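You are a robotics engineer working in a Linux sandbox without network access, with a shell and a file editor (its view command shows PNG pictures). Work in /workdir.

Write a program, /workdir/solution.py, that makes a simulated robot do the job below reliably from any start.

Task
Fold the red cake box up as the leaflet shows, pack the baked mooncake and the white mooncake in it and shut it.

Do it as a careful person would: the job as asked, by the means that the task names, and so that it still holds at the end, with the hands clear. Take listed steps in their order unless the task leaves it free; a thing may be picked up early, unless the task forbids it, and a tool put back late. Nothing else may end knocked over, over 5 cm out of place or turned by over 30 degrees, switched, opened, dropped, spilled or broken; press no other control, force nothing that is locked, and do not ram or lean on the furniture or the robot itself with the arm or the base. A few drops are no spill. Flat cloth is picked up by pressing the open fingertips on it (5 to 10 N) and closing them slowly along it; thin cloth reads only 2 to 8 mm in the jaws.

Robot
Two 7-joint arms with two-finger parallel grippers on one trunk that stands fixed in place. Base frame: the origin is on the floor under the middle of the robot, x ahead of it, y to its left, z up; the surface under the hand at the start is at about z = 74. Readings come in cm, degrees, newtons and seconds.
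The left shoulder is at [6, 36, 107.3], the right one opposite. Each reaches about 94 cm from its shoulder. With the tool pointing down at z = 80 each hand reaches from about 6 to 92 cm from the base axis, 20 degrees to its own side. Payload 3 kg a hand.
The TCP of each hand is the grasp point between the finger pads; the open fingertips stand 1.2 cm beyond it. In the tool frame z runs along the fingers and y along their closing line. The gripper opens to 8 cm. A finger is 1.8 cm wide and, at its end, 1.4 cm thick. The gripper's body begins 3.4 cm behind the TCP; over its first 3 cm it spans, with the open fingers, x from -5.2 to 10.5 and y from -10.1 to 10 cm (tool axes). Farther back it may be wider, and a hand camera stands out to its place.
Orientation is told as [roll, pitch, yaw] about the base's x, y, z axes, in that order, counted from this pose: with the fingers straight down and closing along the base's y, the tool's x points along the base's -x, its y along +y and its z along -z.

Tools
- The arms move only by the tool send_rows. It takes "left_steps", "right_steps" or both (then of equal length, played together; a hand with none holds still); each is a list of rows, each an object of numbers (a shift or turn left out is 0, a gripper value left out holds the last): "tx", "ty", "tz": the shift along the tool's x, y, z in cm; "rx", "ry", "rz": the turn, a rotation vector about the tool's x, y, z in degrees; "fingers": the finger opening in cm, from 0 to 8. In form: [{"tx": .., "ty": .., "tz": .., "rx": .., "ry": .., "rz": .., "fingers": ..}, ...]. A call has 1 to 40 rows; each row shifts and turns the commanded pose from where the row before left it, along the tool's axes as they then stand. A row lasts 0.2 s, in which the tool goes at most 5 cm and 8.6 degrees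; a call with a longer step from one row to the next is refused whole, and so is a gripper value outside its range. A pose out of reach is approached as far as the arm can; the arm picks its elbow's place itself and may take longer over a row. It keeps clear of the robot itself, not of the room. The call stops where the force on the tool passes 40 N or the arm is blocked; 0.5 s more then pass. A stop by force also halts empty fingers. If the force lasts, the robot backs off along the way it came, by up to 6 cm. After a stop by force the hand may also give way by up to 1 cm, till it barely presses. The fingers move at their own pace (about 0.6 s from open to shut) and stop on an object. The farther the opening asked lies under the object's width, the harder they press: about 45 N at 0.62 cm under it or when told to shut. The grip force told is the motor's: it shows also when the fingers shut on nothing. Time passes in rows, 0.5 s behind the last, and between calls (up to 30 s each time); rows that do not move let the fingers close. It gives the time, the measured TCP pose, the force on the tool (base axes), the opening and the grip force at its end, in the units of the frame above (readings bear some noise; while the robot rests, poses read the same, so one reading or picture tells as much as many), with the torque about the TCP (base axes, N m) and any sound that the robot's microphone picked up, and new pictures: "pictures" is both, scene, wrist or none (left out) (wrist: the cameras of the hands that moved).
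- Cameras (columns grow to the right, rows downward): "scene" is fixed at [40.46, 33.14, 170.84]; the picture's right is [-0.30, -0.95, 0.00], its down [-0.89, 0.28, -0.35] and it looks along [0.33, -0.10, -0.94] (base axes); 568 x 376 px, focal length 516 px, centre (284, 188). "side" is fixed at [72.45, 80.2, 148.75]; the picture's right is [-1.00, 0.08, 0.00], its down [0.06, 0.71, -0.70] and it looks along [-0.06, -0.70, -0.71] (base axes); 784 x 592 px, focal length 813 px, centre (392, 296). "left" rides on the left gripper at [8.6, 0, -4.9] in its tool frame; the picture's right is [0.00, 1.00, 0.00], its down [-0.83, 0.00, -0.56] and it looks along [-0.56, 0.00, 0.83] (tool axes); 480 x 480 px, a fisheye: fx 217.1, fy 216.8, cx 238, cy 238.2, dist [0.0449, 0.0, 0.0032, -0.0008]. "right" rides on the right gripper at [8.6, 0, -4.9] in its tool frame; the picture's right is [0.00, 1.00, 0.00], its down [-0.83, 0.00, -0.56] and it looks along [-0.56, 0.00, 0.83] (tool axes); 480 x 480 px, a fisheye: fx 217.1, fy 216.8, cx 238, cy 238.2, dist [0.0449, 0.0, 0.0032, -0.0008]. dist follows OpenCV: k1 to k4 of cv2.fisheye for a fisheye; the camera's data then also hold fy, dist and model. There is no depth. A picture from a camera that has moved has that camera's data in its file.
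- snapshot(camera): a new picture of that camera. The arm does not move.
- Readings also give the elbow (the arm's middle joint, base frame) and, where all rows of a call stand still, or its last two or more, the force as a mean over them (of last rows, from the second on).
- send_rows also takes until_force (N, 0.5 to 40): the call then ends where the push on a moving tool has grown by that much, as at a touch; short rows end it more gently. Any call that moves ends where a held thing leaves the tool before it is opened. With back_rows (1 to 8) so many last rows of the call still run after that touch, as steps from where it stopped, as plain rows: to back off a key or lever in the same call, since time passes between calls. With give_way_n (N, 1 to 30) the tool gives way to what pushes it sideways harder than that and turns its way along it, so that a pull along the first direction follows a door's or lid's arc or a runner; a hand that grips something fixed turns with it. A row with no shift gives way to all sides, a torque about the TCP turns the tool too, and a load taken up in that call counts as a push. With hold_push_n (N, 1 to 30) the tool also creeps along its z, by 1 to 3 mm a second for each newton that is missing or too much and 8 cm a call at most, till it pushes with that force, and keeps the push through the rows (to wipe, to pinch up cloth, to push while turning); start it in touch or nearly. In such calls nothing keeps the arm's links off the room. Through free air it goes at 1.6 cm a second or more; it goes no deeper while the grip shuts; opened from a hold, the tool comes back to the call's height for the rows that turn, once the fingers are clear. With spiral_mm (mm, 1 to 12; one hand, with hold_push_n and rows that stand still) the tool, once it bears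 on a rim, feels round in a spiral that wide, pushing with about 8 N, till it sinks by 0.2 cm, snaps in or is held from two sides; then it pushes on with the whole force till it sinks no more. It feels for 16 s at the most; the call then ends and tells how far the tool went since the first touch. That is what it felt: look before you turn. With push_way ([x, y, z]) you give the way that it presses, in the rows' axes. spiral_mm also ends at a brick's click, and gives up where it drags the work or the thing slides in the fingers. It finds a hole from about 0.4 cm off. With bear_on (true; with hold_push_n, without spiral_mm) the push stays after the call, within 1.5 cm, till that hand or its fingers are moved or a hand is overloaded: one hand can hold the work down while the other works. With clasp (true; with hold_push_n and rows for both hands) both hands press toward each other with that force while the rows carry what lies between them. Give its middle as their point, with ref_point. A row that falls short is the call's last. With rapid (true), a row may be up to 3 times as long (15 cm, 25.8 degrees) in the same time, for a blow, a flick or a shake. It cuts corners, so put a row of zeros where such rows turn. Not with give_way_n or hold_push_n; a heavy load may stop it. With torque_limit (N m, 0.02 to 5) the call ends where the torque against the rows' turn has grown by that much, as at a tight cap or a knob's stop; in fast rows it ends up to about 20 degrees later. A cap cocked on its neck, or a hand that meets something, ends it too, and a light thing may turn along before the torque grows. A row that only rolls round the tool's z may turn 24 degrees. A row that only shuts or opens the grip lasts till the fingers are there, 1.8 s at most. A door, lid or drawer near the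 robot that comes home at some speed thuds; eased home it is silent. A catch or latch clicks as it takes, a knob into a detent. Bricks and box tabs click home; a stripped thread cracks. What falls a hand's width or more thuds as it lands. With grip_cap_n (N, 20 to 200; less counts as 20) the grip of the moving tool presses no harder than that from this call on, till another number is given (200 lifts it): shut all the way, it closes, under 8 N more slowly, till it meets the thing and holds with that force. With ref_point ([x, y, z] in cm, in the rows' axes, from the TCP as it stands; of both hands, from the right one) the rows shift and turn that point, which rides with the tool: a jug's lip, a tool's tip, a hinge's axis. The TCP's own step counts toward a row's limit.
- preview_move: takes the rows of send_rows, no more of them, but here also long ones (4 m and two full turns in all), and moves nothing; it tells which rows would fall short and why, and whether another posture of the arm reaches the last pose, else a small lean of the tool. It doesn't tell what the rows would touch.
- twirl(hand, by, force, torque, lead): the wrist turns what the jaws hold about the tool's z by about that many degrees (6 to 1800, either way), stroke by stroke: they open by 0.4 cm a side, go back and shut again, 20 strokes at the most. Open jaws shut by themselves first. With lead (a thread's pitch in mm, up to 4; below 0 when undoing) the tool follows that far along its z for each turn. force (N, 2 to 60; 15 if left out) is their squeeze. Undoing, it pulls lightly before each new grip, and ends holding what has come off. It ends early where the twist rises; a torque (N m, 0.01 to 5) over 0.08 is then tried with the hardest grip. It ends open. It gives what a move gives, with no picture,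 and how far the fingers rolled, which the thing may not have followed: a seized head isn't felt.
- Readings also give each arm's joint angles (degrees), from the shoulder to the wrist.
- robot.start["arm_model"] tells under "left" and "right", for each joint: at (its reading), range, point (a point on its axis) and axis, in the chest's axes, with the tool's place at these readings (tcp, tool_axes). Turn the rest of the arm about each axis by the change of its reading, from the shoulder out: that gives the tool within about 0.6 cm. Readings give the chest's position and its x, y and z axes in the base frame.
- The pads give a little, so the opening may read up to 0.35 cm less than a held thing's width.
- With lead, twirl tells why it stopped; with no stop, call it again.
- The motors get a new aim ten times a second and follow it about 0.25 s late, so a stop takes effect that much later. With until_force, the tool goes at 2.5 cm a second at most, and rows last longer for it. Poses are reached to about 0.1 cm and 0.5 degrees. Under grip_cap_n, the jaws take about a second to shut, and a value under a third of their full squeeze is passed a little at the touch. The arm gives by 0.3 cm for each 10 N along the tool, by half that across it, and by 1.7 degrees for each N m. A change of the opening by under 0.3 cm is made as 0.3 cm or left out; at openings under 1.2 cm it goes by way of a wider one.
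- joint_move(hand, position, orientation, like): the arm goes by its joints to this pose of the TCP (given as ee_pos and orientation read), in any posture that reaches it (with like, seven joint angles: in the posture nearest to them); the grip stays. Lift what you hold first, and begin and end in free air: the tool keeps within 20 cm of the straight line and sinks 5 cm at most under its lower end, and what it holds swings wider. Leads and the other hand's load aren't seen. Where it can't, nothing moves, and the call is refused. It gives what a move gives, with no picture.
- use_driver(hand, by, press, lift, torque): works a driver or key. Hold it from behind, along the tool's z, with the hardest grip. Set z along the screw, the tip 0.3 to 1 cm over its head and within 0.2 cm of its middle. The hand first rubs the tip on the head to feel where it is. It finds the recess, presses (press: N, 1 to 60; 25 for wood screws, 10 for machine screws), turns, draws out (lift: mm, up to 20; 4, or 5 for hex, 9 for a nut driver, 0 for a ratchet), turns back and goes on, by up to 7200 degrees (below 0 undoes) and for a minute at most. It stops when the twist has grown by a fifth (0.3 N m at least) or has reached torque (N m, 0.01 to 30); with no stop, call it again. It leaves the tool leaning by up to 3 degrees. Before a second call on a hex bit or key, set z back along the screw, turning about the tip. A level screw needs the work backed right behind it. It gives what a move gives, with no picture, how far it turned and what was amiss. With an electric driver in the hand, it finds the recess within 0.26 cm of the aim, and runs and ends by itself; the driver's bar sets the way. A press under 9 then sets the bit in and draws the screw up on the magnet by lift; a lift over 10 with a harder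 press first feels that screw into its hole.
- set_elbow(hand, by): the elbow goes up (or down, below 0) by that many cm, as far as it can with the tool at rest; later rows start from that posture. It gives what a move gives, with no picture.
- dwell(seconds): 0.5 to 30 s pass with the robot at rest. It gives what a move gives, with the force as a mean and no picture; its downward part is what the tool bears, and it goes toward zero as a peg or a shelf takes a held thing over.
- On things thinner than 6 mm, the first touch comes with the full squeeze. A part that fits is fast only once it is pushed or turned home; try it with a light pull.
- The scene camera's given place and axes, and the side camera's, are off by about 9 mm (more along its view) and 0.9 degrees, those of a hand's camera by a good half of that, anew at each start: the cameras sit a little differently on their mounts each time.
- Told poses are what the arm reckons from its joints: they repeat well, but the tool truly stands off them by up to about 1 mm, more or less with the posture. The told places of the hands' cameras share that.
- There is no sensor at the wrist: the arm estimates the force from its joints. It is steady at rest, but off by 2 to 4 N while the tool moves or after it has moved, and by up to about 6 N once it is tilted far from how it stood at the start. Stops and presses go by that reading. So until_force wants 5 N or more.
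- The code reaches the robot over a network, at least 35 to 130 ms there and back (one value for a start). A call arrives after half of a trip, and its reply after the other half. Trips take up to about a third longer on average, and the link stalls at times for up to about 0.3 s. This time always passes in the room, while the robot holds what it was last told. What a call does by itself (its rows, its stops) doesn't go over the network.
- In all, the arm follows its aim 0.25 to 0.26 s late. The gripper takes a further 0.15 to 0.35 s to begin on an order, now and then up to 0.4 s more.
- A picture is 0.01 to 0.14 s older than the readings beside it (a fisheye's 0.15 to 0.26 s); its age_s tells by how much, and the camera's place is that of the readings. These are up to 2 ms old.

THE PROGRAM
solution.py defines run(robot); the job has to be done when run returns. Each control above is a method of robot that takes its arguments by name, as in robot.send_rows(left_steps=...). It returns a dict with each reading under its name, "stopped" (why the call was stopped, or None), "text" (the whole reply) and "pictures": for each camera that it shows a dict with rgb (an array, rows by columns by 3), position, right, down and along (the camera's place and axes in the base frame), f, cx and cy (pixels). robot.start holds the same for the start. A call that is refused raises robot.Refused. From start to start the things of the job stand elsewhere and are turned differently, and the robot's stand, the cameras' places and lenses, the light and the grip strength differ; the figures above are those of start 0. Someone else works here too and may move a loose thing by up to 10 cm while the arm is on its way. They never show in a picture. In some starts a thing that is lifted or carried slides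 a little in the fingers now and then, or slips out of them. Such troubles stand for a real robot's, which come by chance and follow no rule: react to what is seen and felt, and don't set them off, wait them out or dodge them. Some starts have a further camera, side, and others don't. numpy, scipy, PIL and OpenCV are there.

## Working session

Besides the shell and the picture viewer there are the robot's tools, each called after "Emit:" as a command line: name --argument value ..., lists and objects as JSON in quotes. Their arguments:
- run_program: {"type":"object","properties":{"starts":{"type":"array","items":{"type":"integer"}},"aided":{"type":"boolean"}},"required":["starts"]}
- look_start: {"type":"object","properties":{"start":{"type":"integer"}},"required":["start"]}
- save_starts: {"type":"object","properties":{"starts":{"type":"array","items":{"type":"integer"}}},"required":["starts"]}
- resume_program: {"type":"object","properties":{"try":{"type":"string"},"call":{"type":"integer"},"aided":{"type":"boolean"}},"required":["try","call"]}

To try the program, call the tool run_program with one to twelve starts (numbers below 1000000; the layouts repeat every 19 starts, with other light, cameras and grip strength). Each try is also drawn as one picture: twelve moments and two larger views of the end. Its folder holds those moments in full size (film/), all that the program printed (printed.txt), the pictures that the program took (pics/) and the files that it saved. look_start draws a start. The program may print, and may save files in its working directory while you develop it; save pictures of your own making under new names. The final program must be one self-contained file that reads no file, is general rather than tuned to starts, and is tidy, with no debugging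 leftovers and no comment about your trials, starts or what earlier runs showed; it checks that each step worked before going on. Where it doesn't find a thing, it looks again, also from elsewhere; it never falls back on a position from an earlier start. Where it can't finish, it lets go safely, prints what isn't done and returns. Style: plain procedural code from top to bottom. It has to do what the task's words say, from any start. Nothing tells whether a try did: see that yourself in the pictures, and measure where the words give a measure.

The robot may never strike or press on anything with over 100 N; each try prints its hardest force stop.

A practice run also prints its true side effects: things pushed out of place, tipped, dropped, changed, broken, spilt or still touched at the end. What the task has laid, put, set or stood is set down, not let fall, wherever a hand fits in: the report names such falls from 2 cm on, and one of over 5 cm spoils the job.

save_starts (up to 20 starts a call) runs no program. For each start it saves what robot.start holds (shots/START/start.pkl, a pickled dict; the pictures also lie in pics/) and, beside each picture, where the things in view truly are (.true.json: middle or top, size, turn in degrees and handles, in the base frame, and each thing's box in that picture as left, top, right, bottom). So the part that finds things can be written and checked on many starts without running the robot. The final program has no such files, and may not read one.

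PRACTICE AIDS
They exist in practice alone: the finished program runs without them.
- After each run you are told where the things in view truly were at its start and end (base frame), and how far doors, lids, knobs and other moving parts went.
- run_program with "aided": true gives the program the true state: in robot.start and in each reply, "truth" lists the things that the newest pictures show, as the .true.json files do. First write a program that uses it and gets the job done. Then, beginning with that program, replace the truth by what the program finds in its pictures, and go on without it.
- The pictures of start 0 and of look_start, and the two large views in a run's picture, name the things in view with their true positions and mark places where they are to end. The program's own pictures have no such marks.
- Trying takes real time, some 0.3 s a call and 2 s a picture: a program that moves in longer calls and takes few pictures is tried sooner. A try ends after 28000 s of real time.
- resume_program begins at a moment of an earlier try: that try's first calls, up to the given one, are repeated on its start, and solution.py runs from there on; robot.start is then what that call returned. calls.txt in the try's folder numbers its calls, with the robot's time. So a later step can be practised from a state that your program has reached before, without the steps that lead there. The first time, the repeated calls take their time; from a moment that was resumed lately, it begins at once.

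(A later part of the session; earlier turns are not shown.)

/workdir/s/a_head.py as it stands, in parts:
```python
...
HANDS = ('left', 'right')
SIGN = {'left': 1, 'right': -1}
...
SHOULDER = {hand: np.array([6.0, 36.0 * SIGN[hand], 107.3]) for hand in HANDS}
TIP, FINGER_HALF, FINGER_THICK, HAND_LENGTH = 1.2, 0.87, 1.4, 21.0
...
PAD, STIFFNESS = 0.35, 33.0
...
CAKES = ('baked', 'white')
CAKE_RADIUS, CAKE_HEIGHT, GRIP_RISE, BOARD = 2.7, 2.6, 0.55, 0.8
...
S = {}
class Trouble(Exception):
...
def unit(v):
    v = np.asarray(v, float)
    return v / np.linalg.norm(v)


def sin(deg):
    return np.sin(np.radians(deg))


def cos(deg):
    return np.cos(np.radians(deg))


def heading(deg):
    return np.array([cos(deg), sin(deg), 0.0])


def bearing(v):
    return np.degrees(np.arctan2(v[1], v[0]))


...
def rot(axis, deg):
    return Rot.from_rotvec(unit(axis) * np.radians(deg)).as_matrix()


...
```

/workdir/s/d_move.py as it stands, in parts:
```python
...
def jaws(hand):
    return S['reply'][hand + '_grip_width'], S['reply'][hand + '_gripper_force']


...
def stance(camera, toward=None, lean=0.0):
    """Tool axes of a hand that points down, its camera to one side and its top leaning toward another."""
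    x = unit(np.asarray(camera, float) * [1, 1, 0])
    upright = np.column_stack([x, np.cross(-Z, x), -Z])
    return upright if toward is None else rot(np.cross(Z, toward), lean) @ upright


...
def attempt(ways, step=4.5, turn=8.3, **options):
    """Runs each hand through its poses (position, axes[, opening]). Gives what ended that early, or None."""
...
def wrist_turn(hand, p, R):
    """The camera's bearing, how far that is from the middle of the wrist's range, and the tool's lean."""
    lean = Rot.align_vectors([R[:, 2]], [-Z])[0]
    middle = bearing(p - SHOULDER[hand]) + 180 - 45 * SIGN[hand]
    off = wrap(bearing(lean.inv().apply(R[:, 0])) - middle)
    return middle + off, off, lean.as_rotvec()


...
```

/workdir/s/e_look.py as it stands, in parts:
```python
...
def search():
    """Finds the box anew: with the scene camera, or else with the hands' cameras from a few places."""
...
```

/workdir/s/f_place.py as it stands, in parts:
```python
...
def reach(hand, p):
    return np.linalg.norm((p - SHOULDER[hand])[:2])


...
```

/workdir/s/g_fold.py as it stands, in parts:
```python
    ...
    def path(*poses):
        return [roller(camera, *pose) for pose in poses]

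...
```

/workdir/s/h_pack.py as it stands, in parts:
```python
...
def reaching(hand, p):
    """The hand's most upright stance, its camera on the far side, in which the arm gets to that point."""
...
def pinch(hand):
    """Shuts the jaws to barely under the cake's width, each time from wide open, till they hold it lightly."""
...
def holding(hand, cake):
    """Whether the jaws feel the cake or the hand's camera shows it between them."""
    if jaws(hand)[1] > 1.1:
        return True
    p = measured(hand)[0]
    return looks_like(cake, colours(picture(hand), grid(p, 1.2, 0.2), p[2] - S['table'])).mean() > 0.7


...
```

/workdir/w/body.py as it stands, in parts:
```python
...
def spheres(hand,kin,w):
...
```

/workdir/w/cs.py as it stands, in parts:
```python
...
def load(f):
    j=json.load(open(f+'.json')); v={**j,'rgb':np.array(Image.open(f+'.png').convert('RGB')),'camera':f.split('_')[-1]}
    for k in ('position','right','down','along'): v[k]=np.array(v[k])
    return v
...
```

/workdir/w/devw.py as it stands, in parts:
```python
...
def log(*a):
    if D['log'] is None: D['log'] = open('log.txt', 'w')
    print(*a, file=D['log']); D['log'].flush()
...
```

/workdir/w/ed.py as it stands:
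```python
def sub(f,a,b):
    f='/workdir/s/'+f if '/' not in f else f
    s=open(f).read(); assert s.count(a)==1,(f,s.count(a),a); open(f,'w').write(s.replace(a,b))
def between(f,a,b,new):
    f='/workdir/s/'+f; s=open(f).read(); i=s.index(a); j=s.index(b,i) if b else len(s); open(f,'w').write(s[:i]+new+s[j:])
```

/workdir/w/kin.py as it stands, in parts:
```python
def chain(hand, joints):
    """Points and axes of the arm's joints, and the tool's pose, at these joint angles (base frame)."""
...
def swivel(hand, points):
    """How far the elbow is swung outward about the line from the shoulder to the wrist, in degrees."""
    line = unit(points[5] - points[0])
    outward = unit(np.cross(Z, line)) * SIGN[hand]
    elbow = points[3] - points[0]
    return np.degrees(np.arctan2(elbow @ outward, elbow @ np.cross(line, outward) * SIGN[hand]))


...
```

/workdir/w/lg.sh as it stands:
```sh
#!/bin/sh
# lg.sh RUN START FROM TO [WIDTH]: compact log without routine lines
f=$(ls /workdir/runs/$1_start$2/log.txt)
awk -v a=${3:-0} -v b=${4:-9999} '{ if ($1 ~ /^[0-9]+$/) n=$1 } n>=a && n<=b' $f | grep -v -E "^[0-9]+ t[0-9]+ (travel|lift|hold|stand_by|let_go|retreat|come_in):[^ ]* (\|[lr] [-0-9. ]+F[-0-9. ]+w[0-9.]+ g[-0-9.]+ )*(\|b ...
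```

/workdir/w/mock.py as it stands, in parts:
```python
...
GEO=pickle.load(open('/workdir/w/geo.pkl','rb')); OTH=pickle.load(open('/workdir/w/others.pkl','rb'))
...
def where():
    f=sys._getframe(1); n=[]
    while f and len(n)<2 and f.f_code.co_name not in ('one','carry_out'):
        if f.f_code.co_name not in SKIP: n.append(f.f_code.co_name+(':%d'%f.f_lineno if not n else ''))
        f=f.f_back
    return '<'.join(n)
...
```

```bash
cd /workdir; python - <<'E'
exec(open('/workdir/w/ed.py').read())
between('h_pack.py','def pinch(hand):','def holding(','''def pinch(hand):
    """Shuts the jaws lightly on the cake, each time from wide open and a little farther, till they hold it.

    They would press hard if the opening asked lay a millimetre under the cake's width. So each order is followed
    at once by one that is a little wider, by less than the jaws can follow."""
    (p, R), width = S['aim'][hand], 2 * CAKE_RADIUS - 0.2
    for _ in range(10):
        attempt({hand: [(p + 0.01 * Z, R, width), (p, R, width + 0.13)] + [(p, R)] * 6}, grip_cap_n=200)
        before = jaws(hand)[1]
        attempt({hand: [(p, R)] * 2})
        opening, squeeze = jaws(hand)
        if squeeze > 1.3 and squeeze + before > 3.4:
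            return
        attempt({hand: [(p, R, 7.6)] * 5})
        width -= 0.1 if squeeze < 1.2 and opening < width + 0.12 else 0.02
    raise Trouble('the jaws did not meet the cake')


''')
E
cat w/body.py; python - <<'E'
import pickle,numpy as np
G=pickle.load(open('/workdir/w/geo.pkl','rb')); O=pickle.load(open('/workdir/w/others.pkl','rb'))
for i in range(19):
    T=G[i]['T']; L=O[i].get('cake box leaflet')
    print(i,*['%s %s L%.0f R%.0f'%(c[0],np.round(T[c+' mooncake']['centre'][:2]),np.hypot(*(np.array(T[c+' mooncake']['centre'][:2])-[6,36])),np.hypot(*(np.array(T[c+' mooncake']['centre'][:2])-[6,-36]))) for c in ('baked','white')],L and (L['centre'][:2],L['yaw']))
E
```

```text
import pickle, numpy as np
from scipy.spatial.transform import Rotation as Rot
_st=pickle.load(open('/workdir/shots/0/start.pkl','rb'))
M={h:{k:np.array(v,float) for k,v in _st['arm_model'][h].items()} for h in ('left','right')}
CH=np.array([0,0,107.3]); ZZ=np.array([0,0,1.]); SG={'left':1,'right':-1}
def cr(a,b): return np.array([a[1]*b[2]-a[2]*b[1],a[2]*b[0]-a[0]*b[2],a[0]*b[1]-a[1]*b[0]])
for h in M:
    M[h]['K']=[np.array([[0,-k[2],k[1]],[k[2],0,-k[0]],[-k[1],k[0],0]]) for k in M[h]['axis']]; M[h]['KK']=[K@K for K in M[h]['K']]
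I3=np.eye(3)
def chain(hand,j):
    m=M[hand]; R,t,P,A=I3,CH,[],[]
    for p,a,K,KK,q in zip(m['point'],m['axis'],m['K'],m['KK'],np.radians(j-m['at'])):
        P.append(R@p+t); A.append(R@a); R=R@(I3+np.sin(q)*K+(1-np.cos(q))*KK); t=P[-1]-R@p
    return np.array(P),np.array(A),R@m['tcp']+t,R@m['tool_axes'].T
def swivel(hand,P):
    line=P[5]-P[0]; line/=np.linalg.norm(line); o=cr(ZZ,line); o/=np.linalg.norm(o); e=P[3]-P[0]
    return np.degrees(np.arctan2(e@o*SG[hand],e@cr(line,o)))
def rv(R):
    v=np.array([R[2,1]-R[1,2],R[0,2]-R[2,0],R[1,0]-R[0,1]])/2; s=np.linalg.norm(v)
    return v*(np.arctan2(s,(np.trace(R)-1)/2)/s) if s>1e-9 else v
def track(hand,j,p,R,drift=1.6):
    lim=M[hand]['range']
    for i in range(30):
        P,A,q,Q=chain(hand,j); e=np.r_[p-q,20*rv(R@Q.T)]
        if i>1 and np.abs(e).max()<0.03: break
        J=np.vstack([np.cross(A,q-P).T,20*A.T]); free=np.ones(7); extra=0
        if i==0:
            nv=np.linalg.svd(J)[2][-1]; s0=swivel(hand,P); g=swivel(hand,chain(hand,j+nv)[0])-s0
            if abs(g)>0.02: extra=np.radians(np.clip(np.clip(-s0,-drift,drift)/g,-4,4))*nv
        for k in range(3):
            Jf=J*free; d=np.degrees(Jf.T@np.linalg.solve(Jf@Jf.T+0.3*np.eye(6),e)+(extra if k==0 else 0)); d*=min(1,12/(np.abs(d).max()+1e-9))
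            bad=((j+d<lim[:,0])|(j+d>lim[:,1]))&(free>0)
            if not bad.any(): break
            free[bad]=0
        j=np.clip(j+d,*lim.T)
    return j,np.abs(e).max(),(P,A,q,Q)
_b={h:np.sign(chain(h,M[h]['at'])[1][5][1]) for h in M}
def line(a,b,r,n,name): return [(a+(b-a)*t,r,name) for t in np.linspace(0,1,n)]
def spheres(hand,kin,w):
    P,A,q,Q=kin; W=P[5]; b=A[5]*_b[hand]; x,y,z=Q.T
    a5=A[4]*np.sign(A[4]@(W-P[3])); p7=q-21*z
    s=line(W+6*b,W+8.7*b,4.4,2,'bulge')+line(W+9.5*b-4*a5,W-20*a5+7*b,3.3,5,'arm5')+line(W-38*a5,W-22*a5,5.8,4,'fore')+line(P[3]-5*A[3],P[3]+5*A[3],6.3,2,'elbow')
    s+=line(W,p7,4.6,3,'l6')+line(p7-3.8*z,p7+7*z,4.4,4,'l7')+[(q-13*z+6.5*x,2.8,'pilot')]
    s+=line(q-6.6*z-7.2*y,q-6.6*z+7.2*y,3.0,7,'hand')+line(q-5.9*z-3.9*x-2*y,q-5.9*z-3.9*x+2*y,1.5,3,'block')+line(q-9*z-3.9*x-2*y,q-9*z-3.9*x+2*y,1.5,3,'block')
    s+=line(q-6.3*z+8.6*x-1*y,q-6.3*z+8.6*x+1*y,1.9,2,'cam')
    for sg in (1,-1): s+=line(q+0.3*z+sg*(w/2+.7)*y,q-3*z+sg*(w/2+1.3)*y,0.9,3,'finger')
    return np.array([c[0] for c in s]),np.array([c[1] for c in s]),[c[2] for c in s]
def gap(a,b):
    d=np.linalg.norm(a[0][:,None]-b[0][None],axis=-1)-a[1][:,None]-b[1][None]; i,k=np.unravel_index(np.argmin(d),d.shape)
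    return d[i,k],a[2][i]+'/'+b[2][k]
0 b [89. 37.] L83 R111 w [81. 35.] L75 R103 None
1 b [ 89. -16.] L98 R86 w [ 82. -10.] L89 R81 ([70.7, -37.2], 175.0)
2 b [89.  8.] L87 R94 w [88. -0.] L90 R89 ([55.3, -30.1], 179.0)
3 b [85. 39.] L79 R109 w [86. 30.] L80 R103 ([84.4, -1.9], -137.0)
4 b [ 87. -19.] L98 R83 w [ 85. -28.] L102 R80 ([57.9, -48.3], -174.0)
5 b [ 89. -13.] L96 R86 w [89. -4.] L92 R89 ([65.9, -42.0], 178.0)
6 b [ 88. -14.] L96 R85 w [89. -5.] L92 R89 ([63.2, -40.8], 168.0)
7 b [88. -6.] L93 R88 w [83.  1.] L84 R85 ([57.8, -31.5], -177.0)
8 b [89.  5.] L89 R92 w [85. -4.] L89 R86 ([57.5, -33.3], -166.0)
9 b [87. -5.] L90 R87 w [ 82. -13.] L90 R80 ([61.2, -39.7], -174.0)
10 b [77. 37.] L71 R101 w [79. 45.] L73 R109 ([77.0, -7.7], -134.0)
11 b [82.  5.] L82 R87 w [84. -4.] L88 R85 ([67.4, -36.9], -167.0)
12 b [80. 40.] L74 R106 w [82. 31.] L77 R101 ([81.8, -6.6], -137.0)
13 b [ 90. -32.] L108 R84 w [ 81. -30.] L100 R76 ([56.8, -61.5], -162.0)
14 b [ 88. -30.] L105 R83 w [ 91. -22.] L103 R87 ([60.3, -53.8], 169.0)
15 b [ 93. -16.] L101 R89 w [ 90. -24.] L103 R85 ([68.4, -42.2], 179.0)
16 b [85. 32.] L79 R104 w [85. 41.] L79 R110 ([80.9, -1.6], -136.0)
17 b [ 87. -25.] L101 R82 w [ 89. -16.] L98 R85 ([52.7, -37.5], 174.0)
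18 b [89. -9.] L94 R87 w [87. -0.] L89 R89 ([60.1, -32.1], -178.0)
```

```bash
cd /workdir; grep -h -A1 "forearm on something" runs/056_start{113,109,102}/log.txt | grep joints | cut -c60-200; grep -h "leant" runs/05[46]*/log.txt | cut -c1-150; cat > w/t27.py <<'E'
import sys; sys.argv=sys.argv[:1]
exec(open('/workdir/w/mock.py').read().split("if __name__")[0])
def leaf(i,h,j):
    L=OTH[i]['cake box leaflet']; lc,ly=np.array(L['centre']),L['yaw']; kin=B.chain(h,np.array(j,float))
    c,r,nm=B.spheres(h,kin,7.6); q=c-lc; a=np.abs(q@heading(ly))-21; b=np.abs(q@heading(ly+90)); z=c[:,2]-74
    d=np.where((z-26.5)*0.94-b*0.34>0,np.hypot(b,z-26.5),(b-9.65+0.364*z)*0.94); d=np.where(a>0,np.hypot(np.maximum(d,0),a),d)-r
    k=np.argmin(d); return round(d[k],1),nm[k],round(B.swivel(h,kin[0]))
def solve(h,p,R,sw):
    j=np.array([-SIGN[h]*bearing(p-SHOULDER[h]),60,0,70,0,30,SIGN[h]*wrist_turn(h,p,R)[1]-45.]); lim=B.M[h]['range']
    def e(j):
        P,A,q,Q=B.chain(h,j); return np.r_[q-p,20*B.rv(Q@R.T),0.05*(B.swivel(h,P)-sw)]
    f=least_squares(e,np.clip(j,lim[:,0]+1,lim[:,1]-1),bounds=lim.T); return f.x,np.abs(f.fun).max()
if __name__=='__main__':
  print(leaf(7,'right',[7,76,22,51,-39,23,-162]),leaf(7,'right',[7,77,22,51,-40,22,-161]),leaf(7,'right',[18,80,4,46,-7,20,-176]))
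  for i in range(19):
    if i in (0,3,10,12,16): continue
    o=str(i)
    for c in CAKES:
        place=np.array(GEO[i]['T'][c+' mooncake']['centre']); h=min(HANDS,key=lambda h: reach(h,place)-0.7*SIGN[h])
        if h=='left': continue
        R,lean=reaching(h,place+GRIP_RISE*Z); p=place+GRIP_RISE*Z-PAD*R[:,2]
        o+=' | %s lean %d'%(c[0],lean)
        for sw in (12,0,-15,-30):
            j,m=solve(h,p,R,sw); o+=' %s%s'%(leaf(i,h,j)[0],'' if m<0.1 else '*')
    print(o)
E
python w/t27.py
```

```text
 41.4, 109.0]) ('right', [7, 77, 21, 48, -33, 29, -166], [88.2, -9.2, 78.3])
.9, 46.5, 109.0]) ('right', [7, 76, 22, 51, -39, 23, -162], [87.9, -6.1, 79.8])
.1, 46.6, 109.0]) ('right', [7, 77, 22, 51, -40, 22, -161], [88.0, -6.8, 78.8])
365 t836 pick:1172<pack |r 16.79 35.33 5.78 F 1 1 -0 w7.49 g0.2  the right forearm leant on something, up to 43 N / hardest press of base, trunk or ar
385 t875 pick:1172<pack |r 17.55 35.39 4.84 F 1 3 -1 w7.49 g0.0  the right forearm leant on something, up to 54 N / hardest press of base, trunk or ar
386 t876 retreat:564 |r 17.61 35.35 4.68 F 0 0 -1 w7.49 g0.1  the right forearm leant on something, up to 4 N / hardest press of base, trunk or arm so
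346 t790 pick:1172<pack |r 14.45 35.55 4.29 F 1 2 1 w7.44 g0.0  the right forearm leant on something, up to 56 N / hardest press of base, trunk or arm
(np.float64(-1.0), 'elbow', 22) (np.float64(-1.6), 'elbow', 22) (np.float64(-1.8), 'elbow', 4)
1 | b lean 22 4.4 5.1 5.1 5.1 | w lean 6 7.4 8.9 10.7 11.1
2
4 | b lean 12 9.6 11.6 12.6 12.6 | w lean 2 5.9 5.9 5.9 5.9
5 | b lean 26 4.3 6.0 8.2 10.1 | w lean 44 6.0 7.3 9.0 9.8
6 | b lean 22 0.5 2.2 4.2 5.9 | w lean 40 0.8 2.6 4.9 6.5
7 | b lean 34 -3.3 -1.2 0.9 2.4
8 | w lean 22 2.9 4.8 7.0 8.8
9 | b lean 26 6.0 7.8 10.0 11.8 | w lean 2 5.3 7.2 8.5 8.5
11 | w lean 18 9.4 11.1 11.3 11.3
13 | b lean 18 13.9 13.9 13.9 13.9 | w lean 0 11.0 11.0 11.0 11.0
14 | b lean 10 5.1 6.9 9.0 10.9 | w lean 28 7.0 9.1 11.6 13.6
15 | b lean 44 4.8 5.9 7.6 8.4 | w lean 20 1.4 1.4 1.4 1.4
17 | b lean 8 0.4 1.4 2.6 3.5 | w lean 22 -1.1 0.6 2.5 4.0
18 | b lean 30 -2.5 -0.7 1.2 2.7
```

```bash
cd /workdir; cat > w/t28.py <<'E'
exec(open('/workdir/w/t27.py').read().split("if __name__=='__main__':\n  print")[0])
for i in (1,6,7,8,15,17,18):
    for c in CAKES:
        place=np.array(GEO[i]['T'][c+' mooncake']['centre']); h=min(HANDS,key=lambda h: reach(h,place)-0.7*SIGN[h])
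        if h=='left': continue
        o='%d %s'%(i,c[0]); q=place+GRIP_RISE*Z; out=unit((q-SHOULDER[h])*[1,1,0]); l0=reaching(h,q)[1]
        for turn in (0,-20):
          o+='\n    turn %d'%turn
          for lean in range(l0,min(l0+25,53),6):
            d=rot(Z,turn)@out; R=stance(d,-d,lean); p=q-PAD*R[:,2]; j,m=solve(h,p,R,0); l=leaf(i,h,j)
            o+=' | %d: %.1f %s%s w%.1f'%(lean,l[0],l[1][:2],'' if m<0.1 else '*',np.linalg.norm(q - HAND_LENGTH * R[:, 2] - 8.8 * R[:, 0] - SHOULDER[h]))
        print(o)
E
python w/t28.py; for s in 102 113 109; do python - <<E
import json
T=json.load(open('/workdir/runs/056_start$s/state_1.json'))['T']; print($s,$s%19,T['cake box leaflet']['centre'],T['cake box leaflet']['yaw'],T['baked mooncake']['centre'],T['white mooncake']['centre'])
E
done; sh w/lg.sh 056 109 0 999 170 | sed -n '/STEP 7/,/STEP 9/p' | grep -v pinch | head
```

```text
1 b
    turn 0 | 22: 5.1 ha w71.1 | 28: 4.8 ha w69.9 | 34: 4.5 ha w69.0 | 40: 4.2 ha w68.5 | 46: 3.9 ha w68.2
    turn -20 | 22: 5.6 ha w72.3 | 28: 5.5 ha w71.2 | 34: 5.4 ha w70.4 | 40: 5.3 ha w70.0 | 46: 4.6 fo w69.8
1 w
    turn 0 | 6: 8.9 el w70.6 | 12: 10.8 ha w68.8 | 18: 10.4 ha w67.3 | 24: 10.1 ha w65.9 | 30: 9.7 ha w64.9
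    turn -20 | 6: 8.8 el w71.4 | 12: 10.7 ha w69.7 | 18: 10.6 ha w68.3 | 24: 10.4 ha w67.1 | 30: 10.3 ha w66.2
6 b
    turn 0 | 22: 2.2 el w70.9 | 28: 3.6 el w69.7 | 34: 4.1 el w68.8 | 40: 4.0 el w68.2 | 46: 3.4 el w68.0
    turn -20 | 22: 1.8 el w72.0 | 28: 3.3 el w71.0 | 34: 3.7 el w70.2 | 40: 3.5 el w69.7 | 46: 3.1 el w69.5
6 w
    turn 0 | 40: 2.6 el w71.2 | 46: 2.5 el w70.9 | 52: 2.2 el w71.0
    turn -20 | 40: 2.4 el w72.7 | 46: 2.0 el w72.5 | 52: 1.5 el w72.6
7 b
    turn 0 | 34: -1.2 el w71.0 | 40: -0.8 el w70.4 | 46: -1.2 el w70.2 | 52: -2.1 el w70.2
    turn -20 | 34: -2.0 el w72.4 | 40: -1.4 el w71.9 | 46: -1.7 el w71.7 | 52: -2.2 el w71.9
8 w
    turn 0 | 22: 4.8 el w71.1 | 28: 6.0 el w69.9 | 34: 6.4 el w69.1 | 40: 6.3 el w68.5 | 46: 5.9 el w68.2
    turn -20 | 22: 4.7 el w72.3 | 28: 5.8 el w71.2 | 34: 6.0 el w70.5 | 40: 5.7 el w70.0 | 46: 5.1 el w69.8
15 b
    turn 0 | 44: 5.9 el w71.4 | 50: 5.8 el w71.4
    turn -20 | 44: 5.7 el w73.0 | 50: 5.4 el w73.0
15 w
    turn 0 | 20: 1.4 ha w70.9 | 26: 1.2 ha w69.6 | 32: 1.0 ha w68.6 | 38: 0.8 ha w67.9 | 44: 0.5 ha w67.6
    turn -20 | 20: 2.2 ha w72.0 | 26: 2.2 ha w70.8 | 32: 2.2 ha w70.0 | 38: 2.2 ha w69.4 | 44: 2.1 ha w69.2
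17 b
    turn 0 | 8: 1.4 el w70.9 | 14: 4.6 el w69.2 | 20: 4.9 l6 w67.7 | 26: 3.9 l6 w66.4 | 32: 2.9 l6 w65.5
    turn -20 | 8: 1.0 el w71.7 | 14: 4.2 el w70.2 | 20: 5.7 l6 w68.8 | 26: 4.4 l6 w67.7 | 32: 2.8 l6 w66.9
17 w
    turn 0 | 22: 0.6 el w70.9 | 28: 2.3 el w69.7 | 34: 2.9 el w68.8 | 40: 2.8 el w68.2 | 46: 2.1 el w68.0
    turn -20 | 22: -0.0 el w72.0 | 28: 1.9 el w71.0 | 34: 2.5 el w70.2 | 40: 2.4 el w69.8 | 46: 2.0 el w69.6
18 b
    turn 0 | 30: -0.7 el w70.9 | 36: 0.2 el w70.1 | 42: 0.1 el w69.7 | 48: -0.6 el w69.5
    turn -20 | 30: -1.5 el w72.3 | 36: -0.4 el w71.6 | 42: -0.4 el w71.2 | 48: -0.7 el w71.1
102 7 [57.8, -31.5, 87.3] -177.0 [88.5, -6.2, 76.1] [82.8, 0.8, 76.1]
113 18 [60.1, -32.1, 87.3] -178.0 [88.7, -8.9, 76.1] [86.9, -0.1, 76.1]
109 14 [60.3, -53.8, 87.3] 169.0 [88.3, -30.0, 76.1] [91.4, -21.6, 76.1]
#### STEP 7 packing the baked mooncake after call 324
331 t760 pick:1172<pack |r 15.44 35.09 3.00 F -0 1 -0 w7.49 g0.1  
333 t764 carry:1184 |r 15.39 35.12 9.08 F 0 1 -1 w5.18 g4.0  
334 t769 carry:1184 |r -0.15 -3.50 9.09 F -0 -0 0 w5.18 g4.7  
335 t770 carry:1184 |r -0.16 -3.42 3.34 F 1 2 1 w5.18 g3.8  
336 t772 set_down:1208<pack |r -0.18 -3.58 2.61 F -0 -2 1 w5.18 g4.1  
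337 t774 set_down:1213<pack |r -0.18 -3.59 2.61 F -0 -2 1 w6.18 g0.1  
338 t775 set_down:1214<pack |r -0.18 -3.58 10.60 F -0 0 -1 w6.18 g0.1  
  == look cpu 1.0 err 0.01 -0.09 yaw -0.5 at 52.9 -14.8 -91  | true bw=36 fw=90 iw=98 lbe=88 lf=44 lfe=90 llw=92 ls=90 rbe=88 rfe=90 rlw=95 rs=90 wt=81 | share 0.81
  cake baked err [-0.23  0.04  0.  ] true [49.6, -14.5, 75.6] tilt 0
```

```bash
cd /workdir; cat > w/jt.py <<'E'
import sys,re
d,a,b,h=sys.argv[1],int(sys.argv[2]),int(sys.argv[3]),sys.argv[4]; sys.argv=sys.argv[:1]
import numpy as np; sys.path.insert(0,'/workdir/w'); import body as B
L={l.split()[0]:l.split()[2] for l in open('/workdir/runs/%s/log.txt'%d) if l[0].isdigit() and len(l.split())>2}
for blk in open('/workdir/runs/%s/texts.txt'%d).read().split('--- ')[1:]:
    n=int(blk.split()[0])
    if a<=n<=b:
        g=lambda k: [float(x) for x in re.search(h+k+r'[^\[]*\[([^\]]*)\]',blk).group(1).split(',')]
        j=np.array(g('.joint')); print(n,L.get(str(n),'')[:28],np.round(j).astype(int).tolist(),'sw %.0f'%B.swivel(h,B.chain(h,j)[0]),g('_ee_pos'),'el',g('_elbow'))
E
python w/jt.py 056_start102 322 343 right; python w/jt.py 056_start102 350 365 right; python - <<'E'
import pickle,glob
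for f in sorted(glob.glob('/workdir/runs/056_start109/look_*.pkl')):
    print(f[-7:-4],pickle.load(open(f,'rb'))['T']['cake box leaflet']['centre'],end=' ')
E
```

```text
322 travel:497<overlook<look [27, 8, 9, 124, 65, 39, -104] sw 1 [52.66, 3.76, 102.02] el [16.5, -29.39, 137.5]
323 travel:503<overlook<look [39, 15, 2, 106, -1, 58, -48] sw 1 [52.53, 5.02, 102.05] el [18.29, -25.61, 135.71]
324 travel:503<overlook<look [39, 15, 2, 106, -1, 58, -48] sw 1 [52.53, 5.04, 102.05] el [18.29, -25.61, 135.71]
327 travel:497<find_cake<pack [39, 15, 2, 106, -1, 58, -48] sw 1 [52.55, 5.04, 102.04] el [18.29, -25.61, 135.71]
328 travel:503<find_cake<pack [39, 15, 2, 106, -1, 58, -48] sw 1 [52.54, 5.02, 102.04] el [18.29, -25.61, 135.71]
329 travel:503<view_of<find_cake [12, 31, 8, 99, -7, 32, -175] sw 4 [74.86, -11.0, 95.9] el [28.43, -29.8, 130.3]
331 travel:503<pick<pack [17, 62, 3, 71, -7, 13, -176] sw 3 [85.18, -7.67, 81.87] el [36.3, -26.29, 114.7]
333 pick:1172<pack [18, 80, 4, 46, -7, 20, -176] sw 4 [88.26, -6.48, 76.93] el [36.89, -25.6, 104.98]
334 pinch:1143<pick<pack [18, 80, 4, 46, -7, 20, -176] sw 4 [88.26, -6.49, 76.92] el [36.89, -25.6, 104.98]
335 pinch:1147<pick<pack [18, 80, 4, 46, -7, 20, -176] sw 4 [88.26, -6.49, 76.92] el [36.89, -25.6, 104.98]
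336 pinch:1143<pick<pack [18, 80, 4, 46, -7, 20, -176] sw 4 [88.26, -6.48, 76.93] el [36.89, -25.6, 104.98]
337 pinch:1147<pick<pack [18, 80, 4, 46, -7, 20, -176] sw 4 [88.26, -6.48, 76.92] el [36.89, -25.6, 104.98]
338 pinch:1143<pick<pack [18, 80, 4, 46, -7, 20, -176] sw 4 [88.26, -6.48, 76.92] el [36.89, -25.6, 104.98]
339 pinch:1147<pick<pack [18, 80, 4, 46, -7, 20, -176] sw 4 [88.26, -6.48, 76.92] el [36.89, -25.6, 104.98]
340 pinch:1143<pick<pack [18, 80, 4, 46, -7, 20, -176] sw 4 [88.26, -6.48, 76.92] el [36.89, -25.6, 104.98]
341 pinch:1147<pick<pack [18, 80, 4, 46, -7, 20, -176] sw 4 [88.26, -6.48, 76.92] el [36.89, -25.6, 104.98]
342 pinch:1143<pick<pack [18, 80, 4, 46, -7, 20, -176] sw 4 [88.26, -6.48, 76.94] el [36.89, -25.6, 104.98]
343 carry:1184<set_down<pack [17, 68, 5, 57, -8, 21, -175] sw 4 [88.19, -6.45, 83.86] el [36.8, -26.01, 111.48]
350 straighten:486<retreat [8, 39, 11, 72, -7, 36, -181] sw 7 [86.47, -13.02, 109.01] el [31.58, -30.82, 126.9]
351 retreat:572 [8, 39, 11, 72, -7, 36, -181] sw 7 [86.48, -13.02, 109.01] el [31.58, -30.82, 126.9]
352 straighten:486<retreat [-7, -34, 0, 149, 0, 66, -97] sw -0 [41.95, -40.03, 108.99] el [-5.01, -34.7, 138.0]
353 retreat:572 [-7, -34, 0, 149, 0, 66, -96] sw -0 [42.07, -39.94, 109.0] el [-4.8, -34.72, 138.1]
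354 travel:497<overlook<look [-7, -34, 0, 149, 0, 66, -96] sw -0 [42.07, -39.94, 109.0] el [-4.8, -34.72, 138.1]
355 travel:503<overlook<look [-7, -34, 0, 149, 0, 66, -96] sw -0 [42.08, -39.94, 109.0] el [-4.8, -34.72, 138.1]
356 travel:503<overlook<look [15, 17, 29, 106, -10, 59, -42] sw 9 [52.86, 4.91, 102.02] el [20.71, -27.99, 135.3]
359 travel:497<find_cake<pack [15, 17, 29, 106, -10, 59, -42] sw 9 [52.87, 4.92, 102.0] el [20.71, -27.99, 135.3]
360 travel:503<find_cake<pack [15, 17, 29, 106, -10, 59, -42] sw 9 [52.86, 4.91, 102.01] el [20.71, -27.99, 135.3]
361 travel:503<view_of<find_cake [-9, 36, 33, 97, -30, 35, -162] sw 18 [75.23, -11.16, 95.95] el [30.49, -35.29, 128.88]
363 travel:503<pick<pack [4, 65, 20, 69, -41, 17, -156] sw 19 [85.25, -7.76, 81.9] el [37.71, -30.88, 113.49]
365 pick:1172<pack [7, 76, 22, 51, -39, 23, -162] sw 22 [87.93, -6.09, 79.78] el [37.8, -28.7, 107.2]
040 [60.3, -53.8, 87.3] 057 [60.3, -53.8, 87.3] 091 [60.3, -54.0, 87.3] 133 [60.3, -54.2, 87.3] 148 [60.3, -54.2, 87.3] 180 [60.3, -54.3, 87.3] 197 [60.3, -54.3, 87.3] 215 [60.3, -54.3, 87.3] 248 [60.3, -54.3, 87.3] 265 [60.3, -54.3, 87.3] 283 [60.3, -54.3, 87.3] 298 [60.3, -54.3, 87.3] 324 [60.3, -54.3, 87.3] 343 [60.3, -54.3, 87.3] 366 [60.3, -54.3, 87.3] 396 [60.3, -54.3, 87.3] 
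```

```bash
cd /workdir; cat > w/lf.py <<'E'
import sys,re,glob,json
pat=sys.argv[1]; lim=float(sys.argv[2]) if len(sys.argv)>2 else 1.5
import numpy as np; sys.path.insert(0,'/workdir/w'); import body as B
hd=lambda a: np.array([np.cos(np.radians(a)),np.sin(np.radians(a)),0])
for d in sorted(glob.glob('/workdir/runs/%s*'%pat)):
    try: L=json.load(open(d+'/state_1.json'))['T']['cake box leaflet']
    except Exception: continue
    N={l.split()[0]:l.split()[2] for l in open(d+'/log.txt') if l[0].isdigit() and len(l.split())>2}; best={}
    for blk in open(d+'/texts.txt').read().split('--- ')[1:]:
        n=blk.split()[0]; h='right'
        m=re.search(h+r'.joint[^\[]*\[([^\]]*)\]',blk)
        if not m: continue
        j=np.array([float(x) for x in m.group(1).split(',')]); kin=B.chain(h,j)
        c,r,nm=B.spheres(h,kin,6); q=c-L['centre']; a=np.abs(q@hd(L['yaw']))-21; b=np.abs(q@hd(L['yaw']+90)); z=c[:,2]-74
        e=np.where((z-26.5)*0.94-b*0.34>0,np.hypot(b,z-26.5),(b-9.65+0.364*z)*0.94); e=np.where(a>0,np.hypot(np.maximum(e,0),a),e)-r
        k=np.argmin(e); key=re.sub(r':\d+','',N.get(n,'')).replace('travel<','')[:26]
        if e[k]<min(lim,best.get(key,(9,))[0]): best[key]=(e[k],n,nm[k],B.swivel(h,kin[0]))
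    print(d[14:],*['[%s %.1f #%s %s sw%.0f]'%(k,*v) for k,v in best.items()])
E
python w/lf.py 056 1.0; python w/lf.py 054 1.0
```

```text
056_start100
056_start101 [pinch<pick<pack 1.0 #349 elbow sw9]
056_start102 [pick<pack -1.8 #385 elbow sw22] [pinch<pick<pack -1.6 #336 elbow sw4] [retreat -1.8 #386 elbow sw23]
056_start103 [come_in<overfold 0.9 #79 cam sw9] [sweep_ear<fold_ears 0.7 #119 cam sw12]
056_start108
056_start109 [come_in<overfold -0.7 #80 cam sw1] [come_in<overfold<fold_pair 0.5 #81 cam sw1] [sweep_ear<fold_ears -1.0 #123 cam sw14]
056_start111 [come_in<overfold 0.2 #81 cam sw6]
056_start112 [pick<pack -1.1 #379 elbow sw14] [pinch<pick<pack -1.1 #380 elbow sw14]
056_start113 [come_in<overfold -0.1 #93 cam sw15] [sweep_ear<fold_ears 0.1 #133 cam sw12] [pick<pack -3.4 #366 elbow sw22] [retreat -1.8 #347 elbow sw21] [pinch<pick<pack -3.4 #367 elbow sw22]
056_start95
056_start97
056_start98
054_start10
054_start11
054_start12
054_start16 [come_in<overfold -0.3 #78 cam sw7]
054_start3
054_start4
054_start5
```

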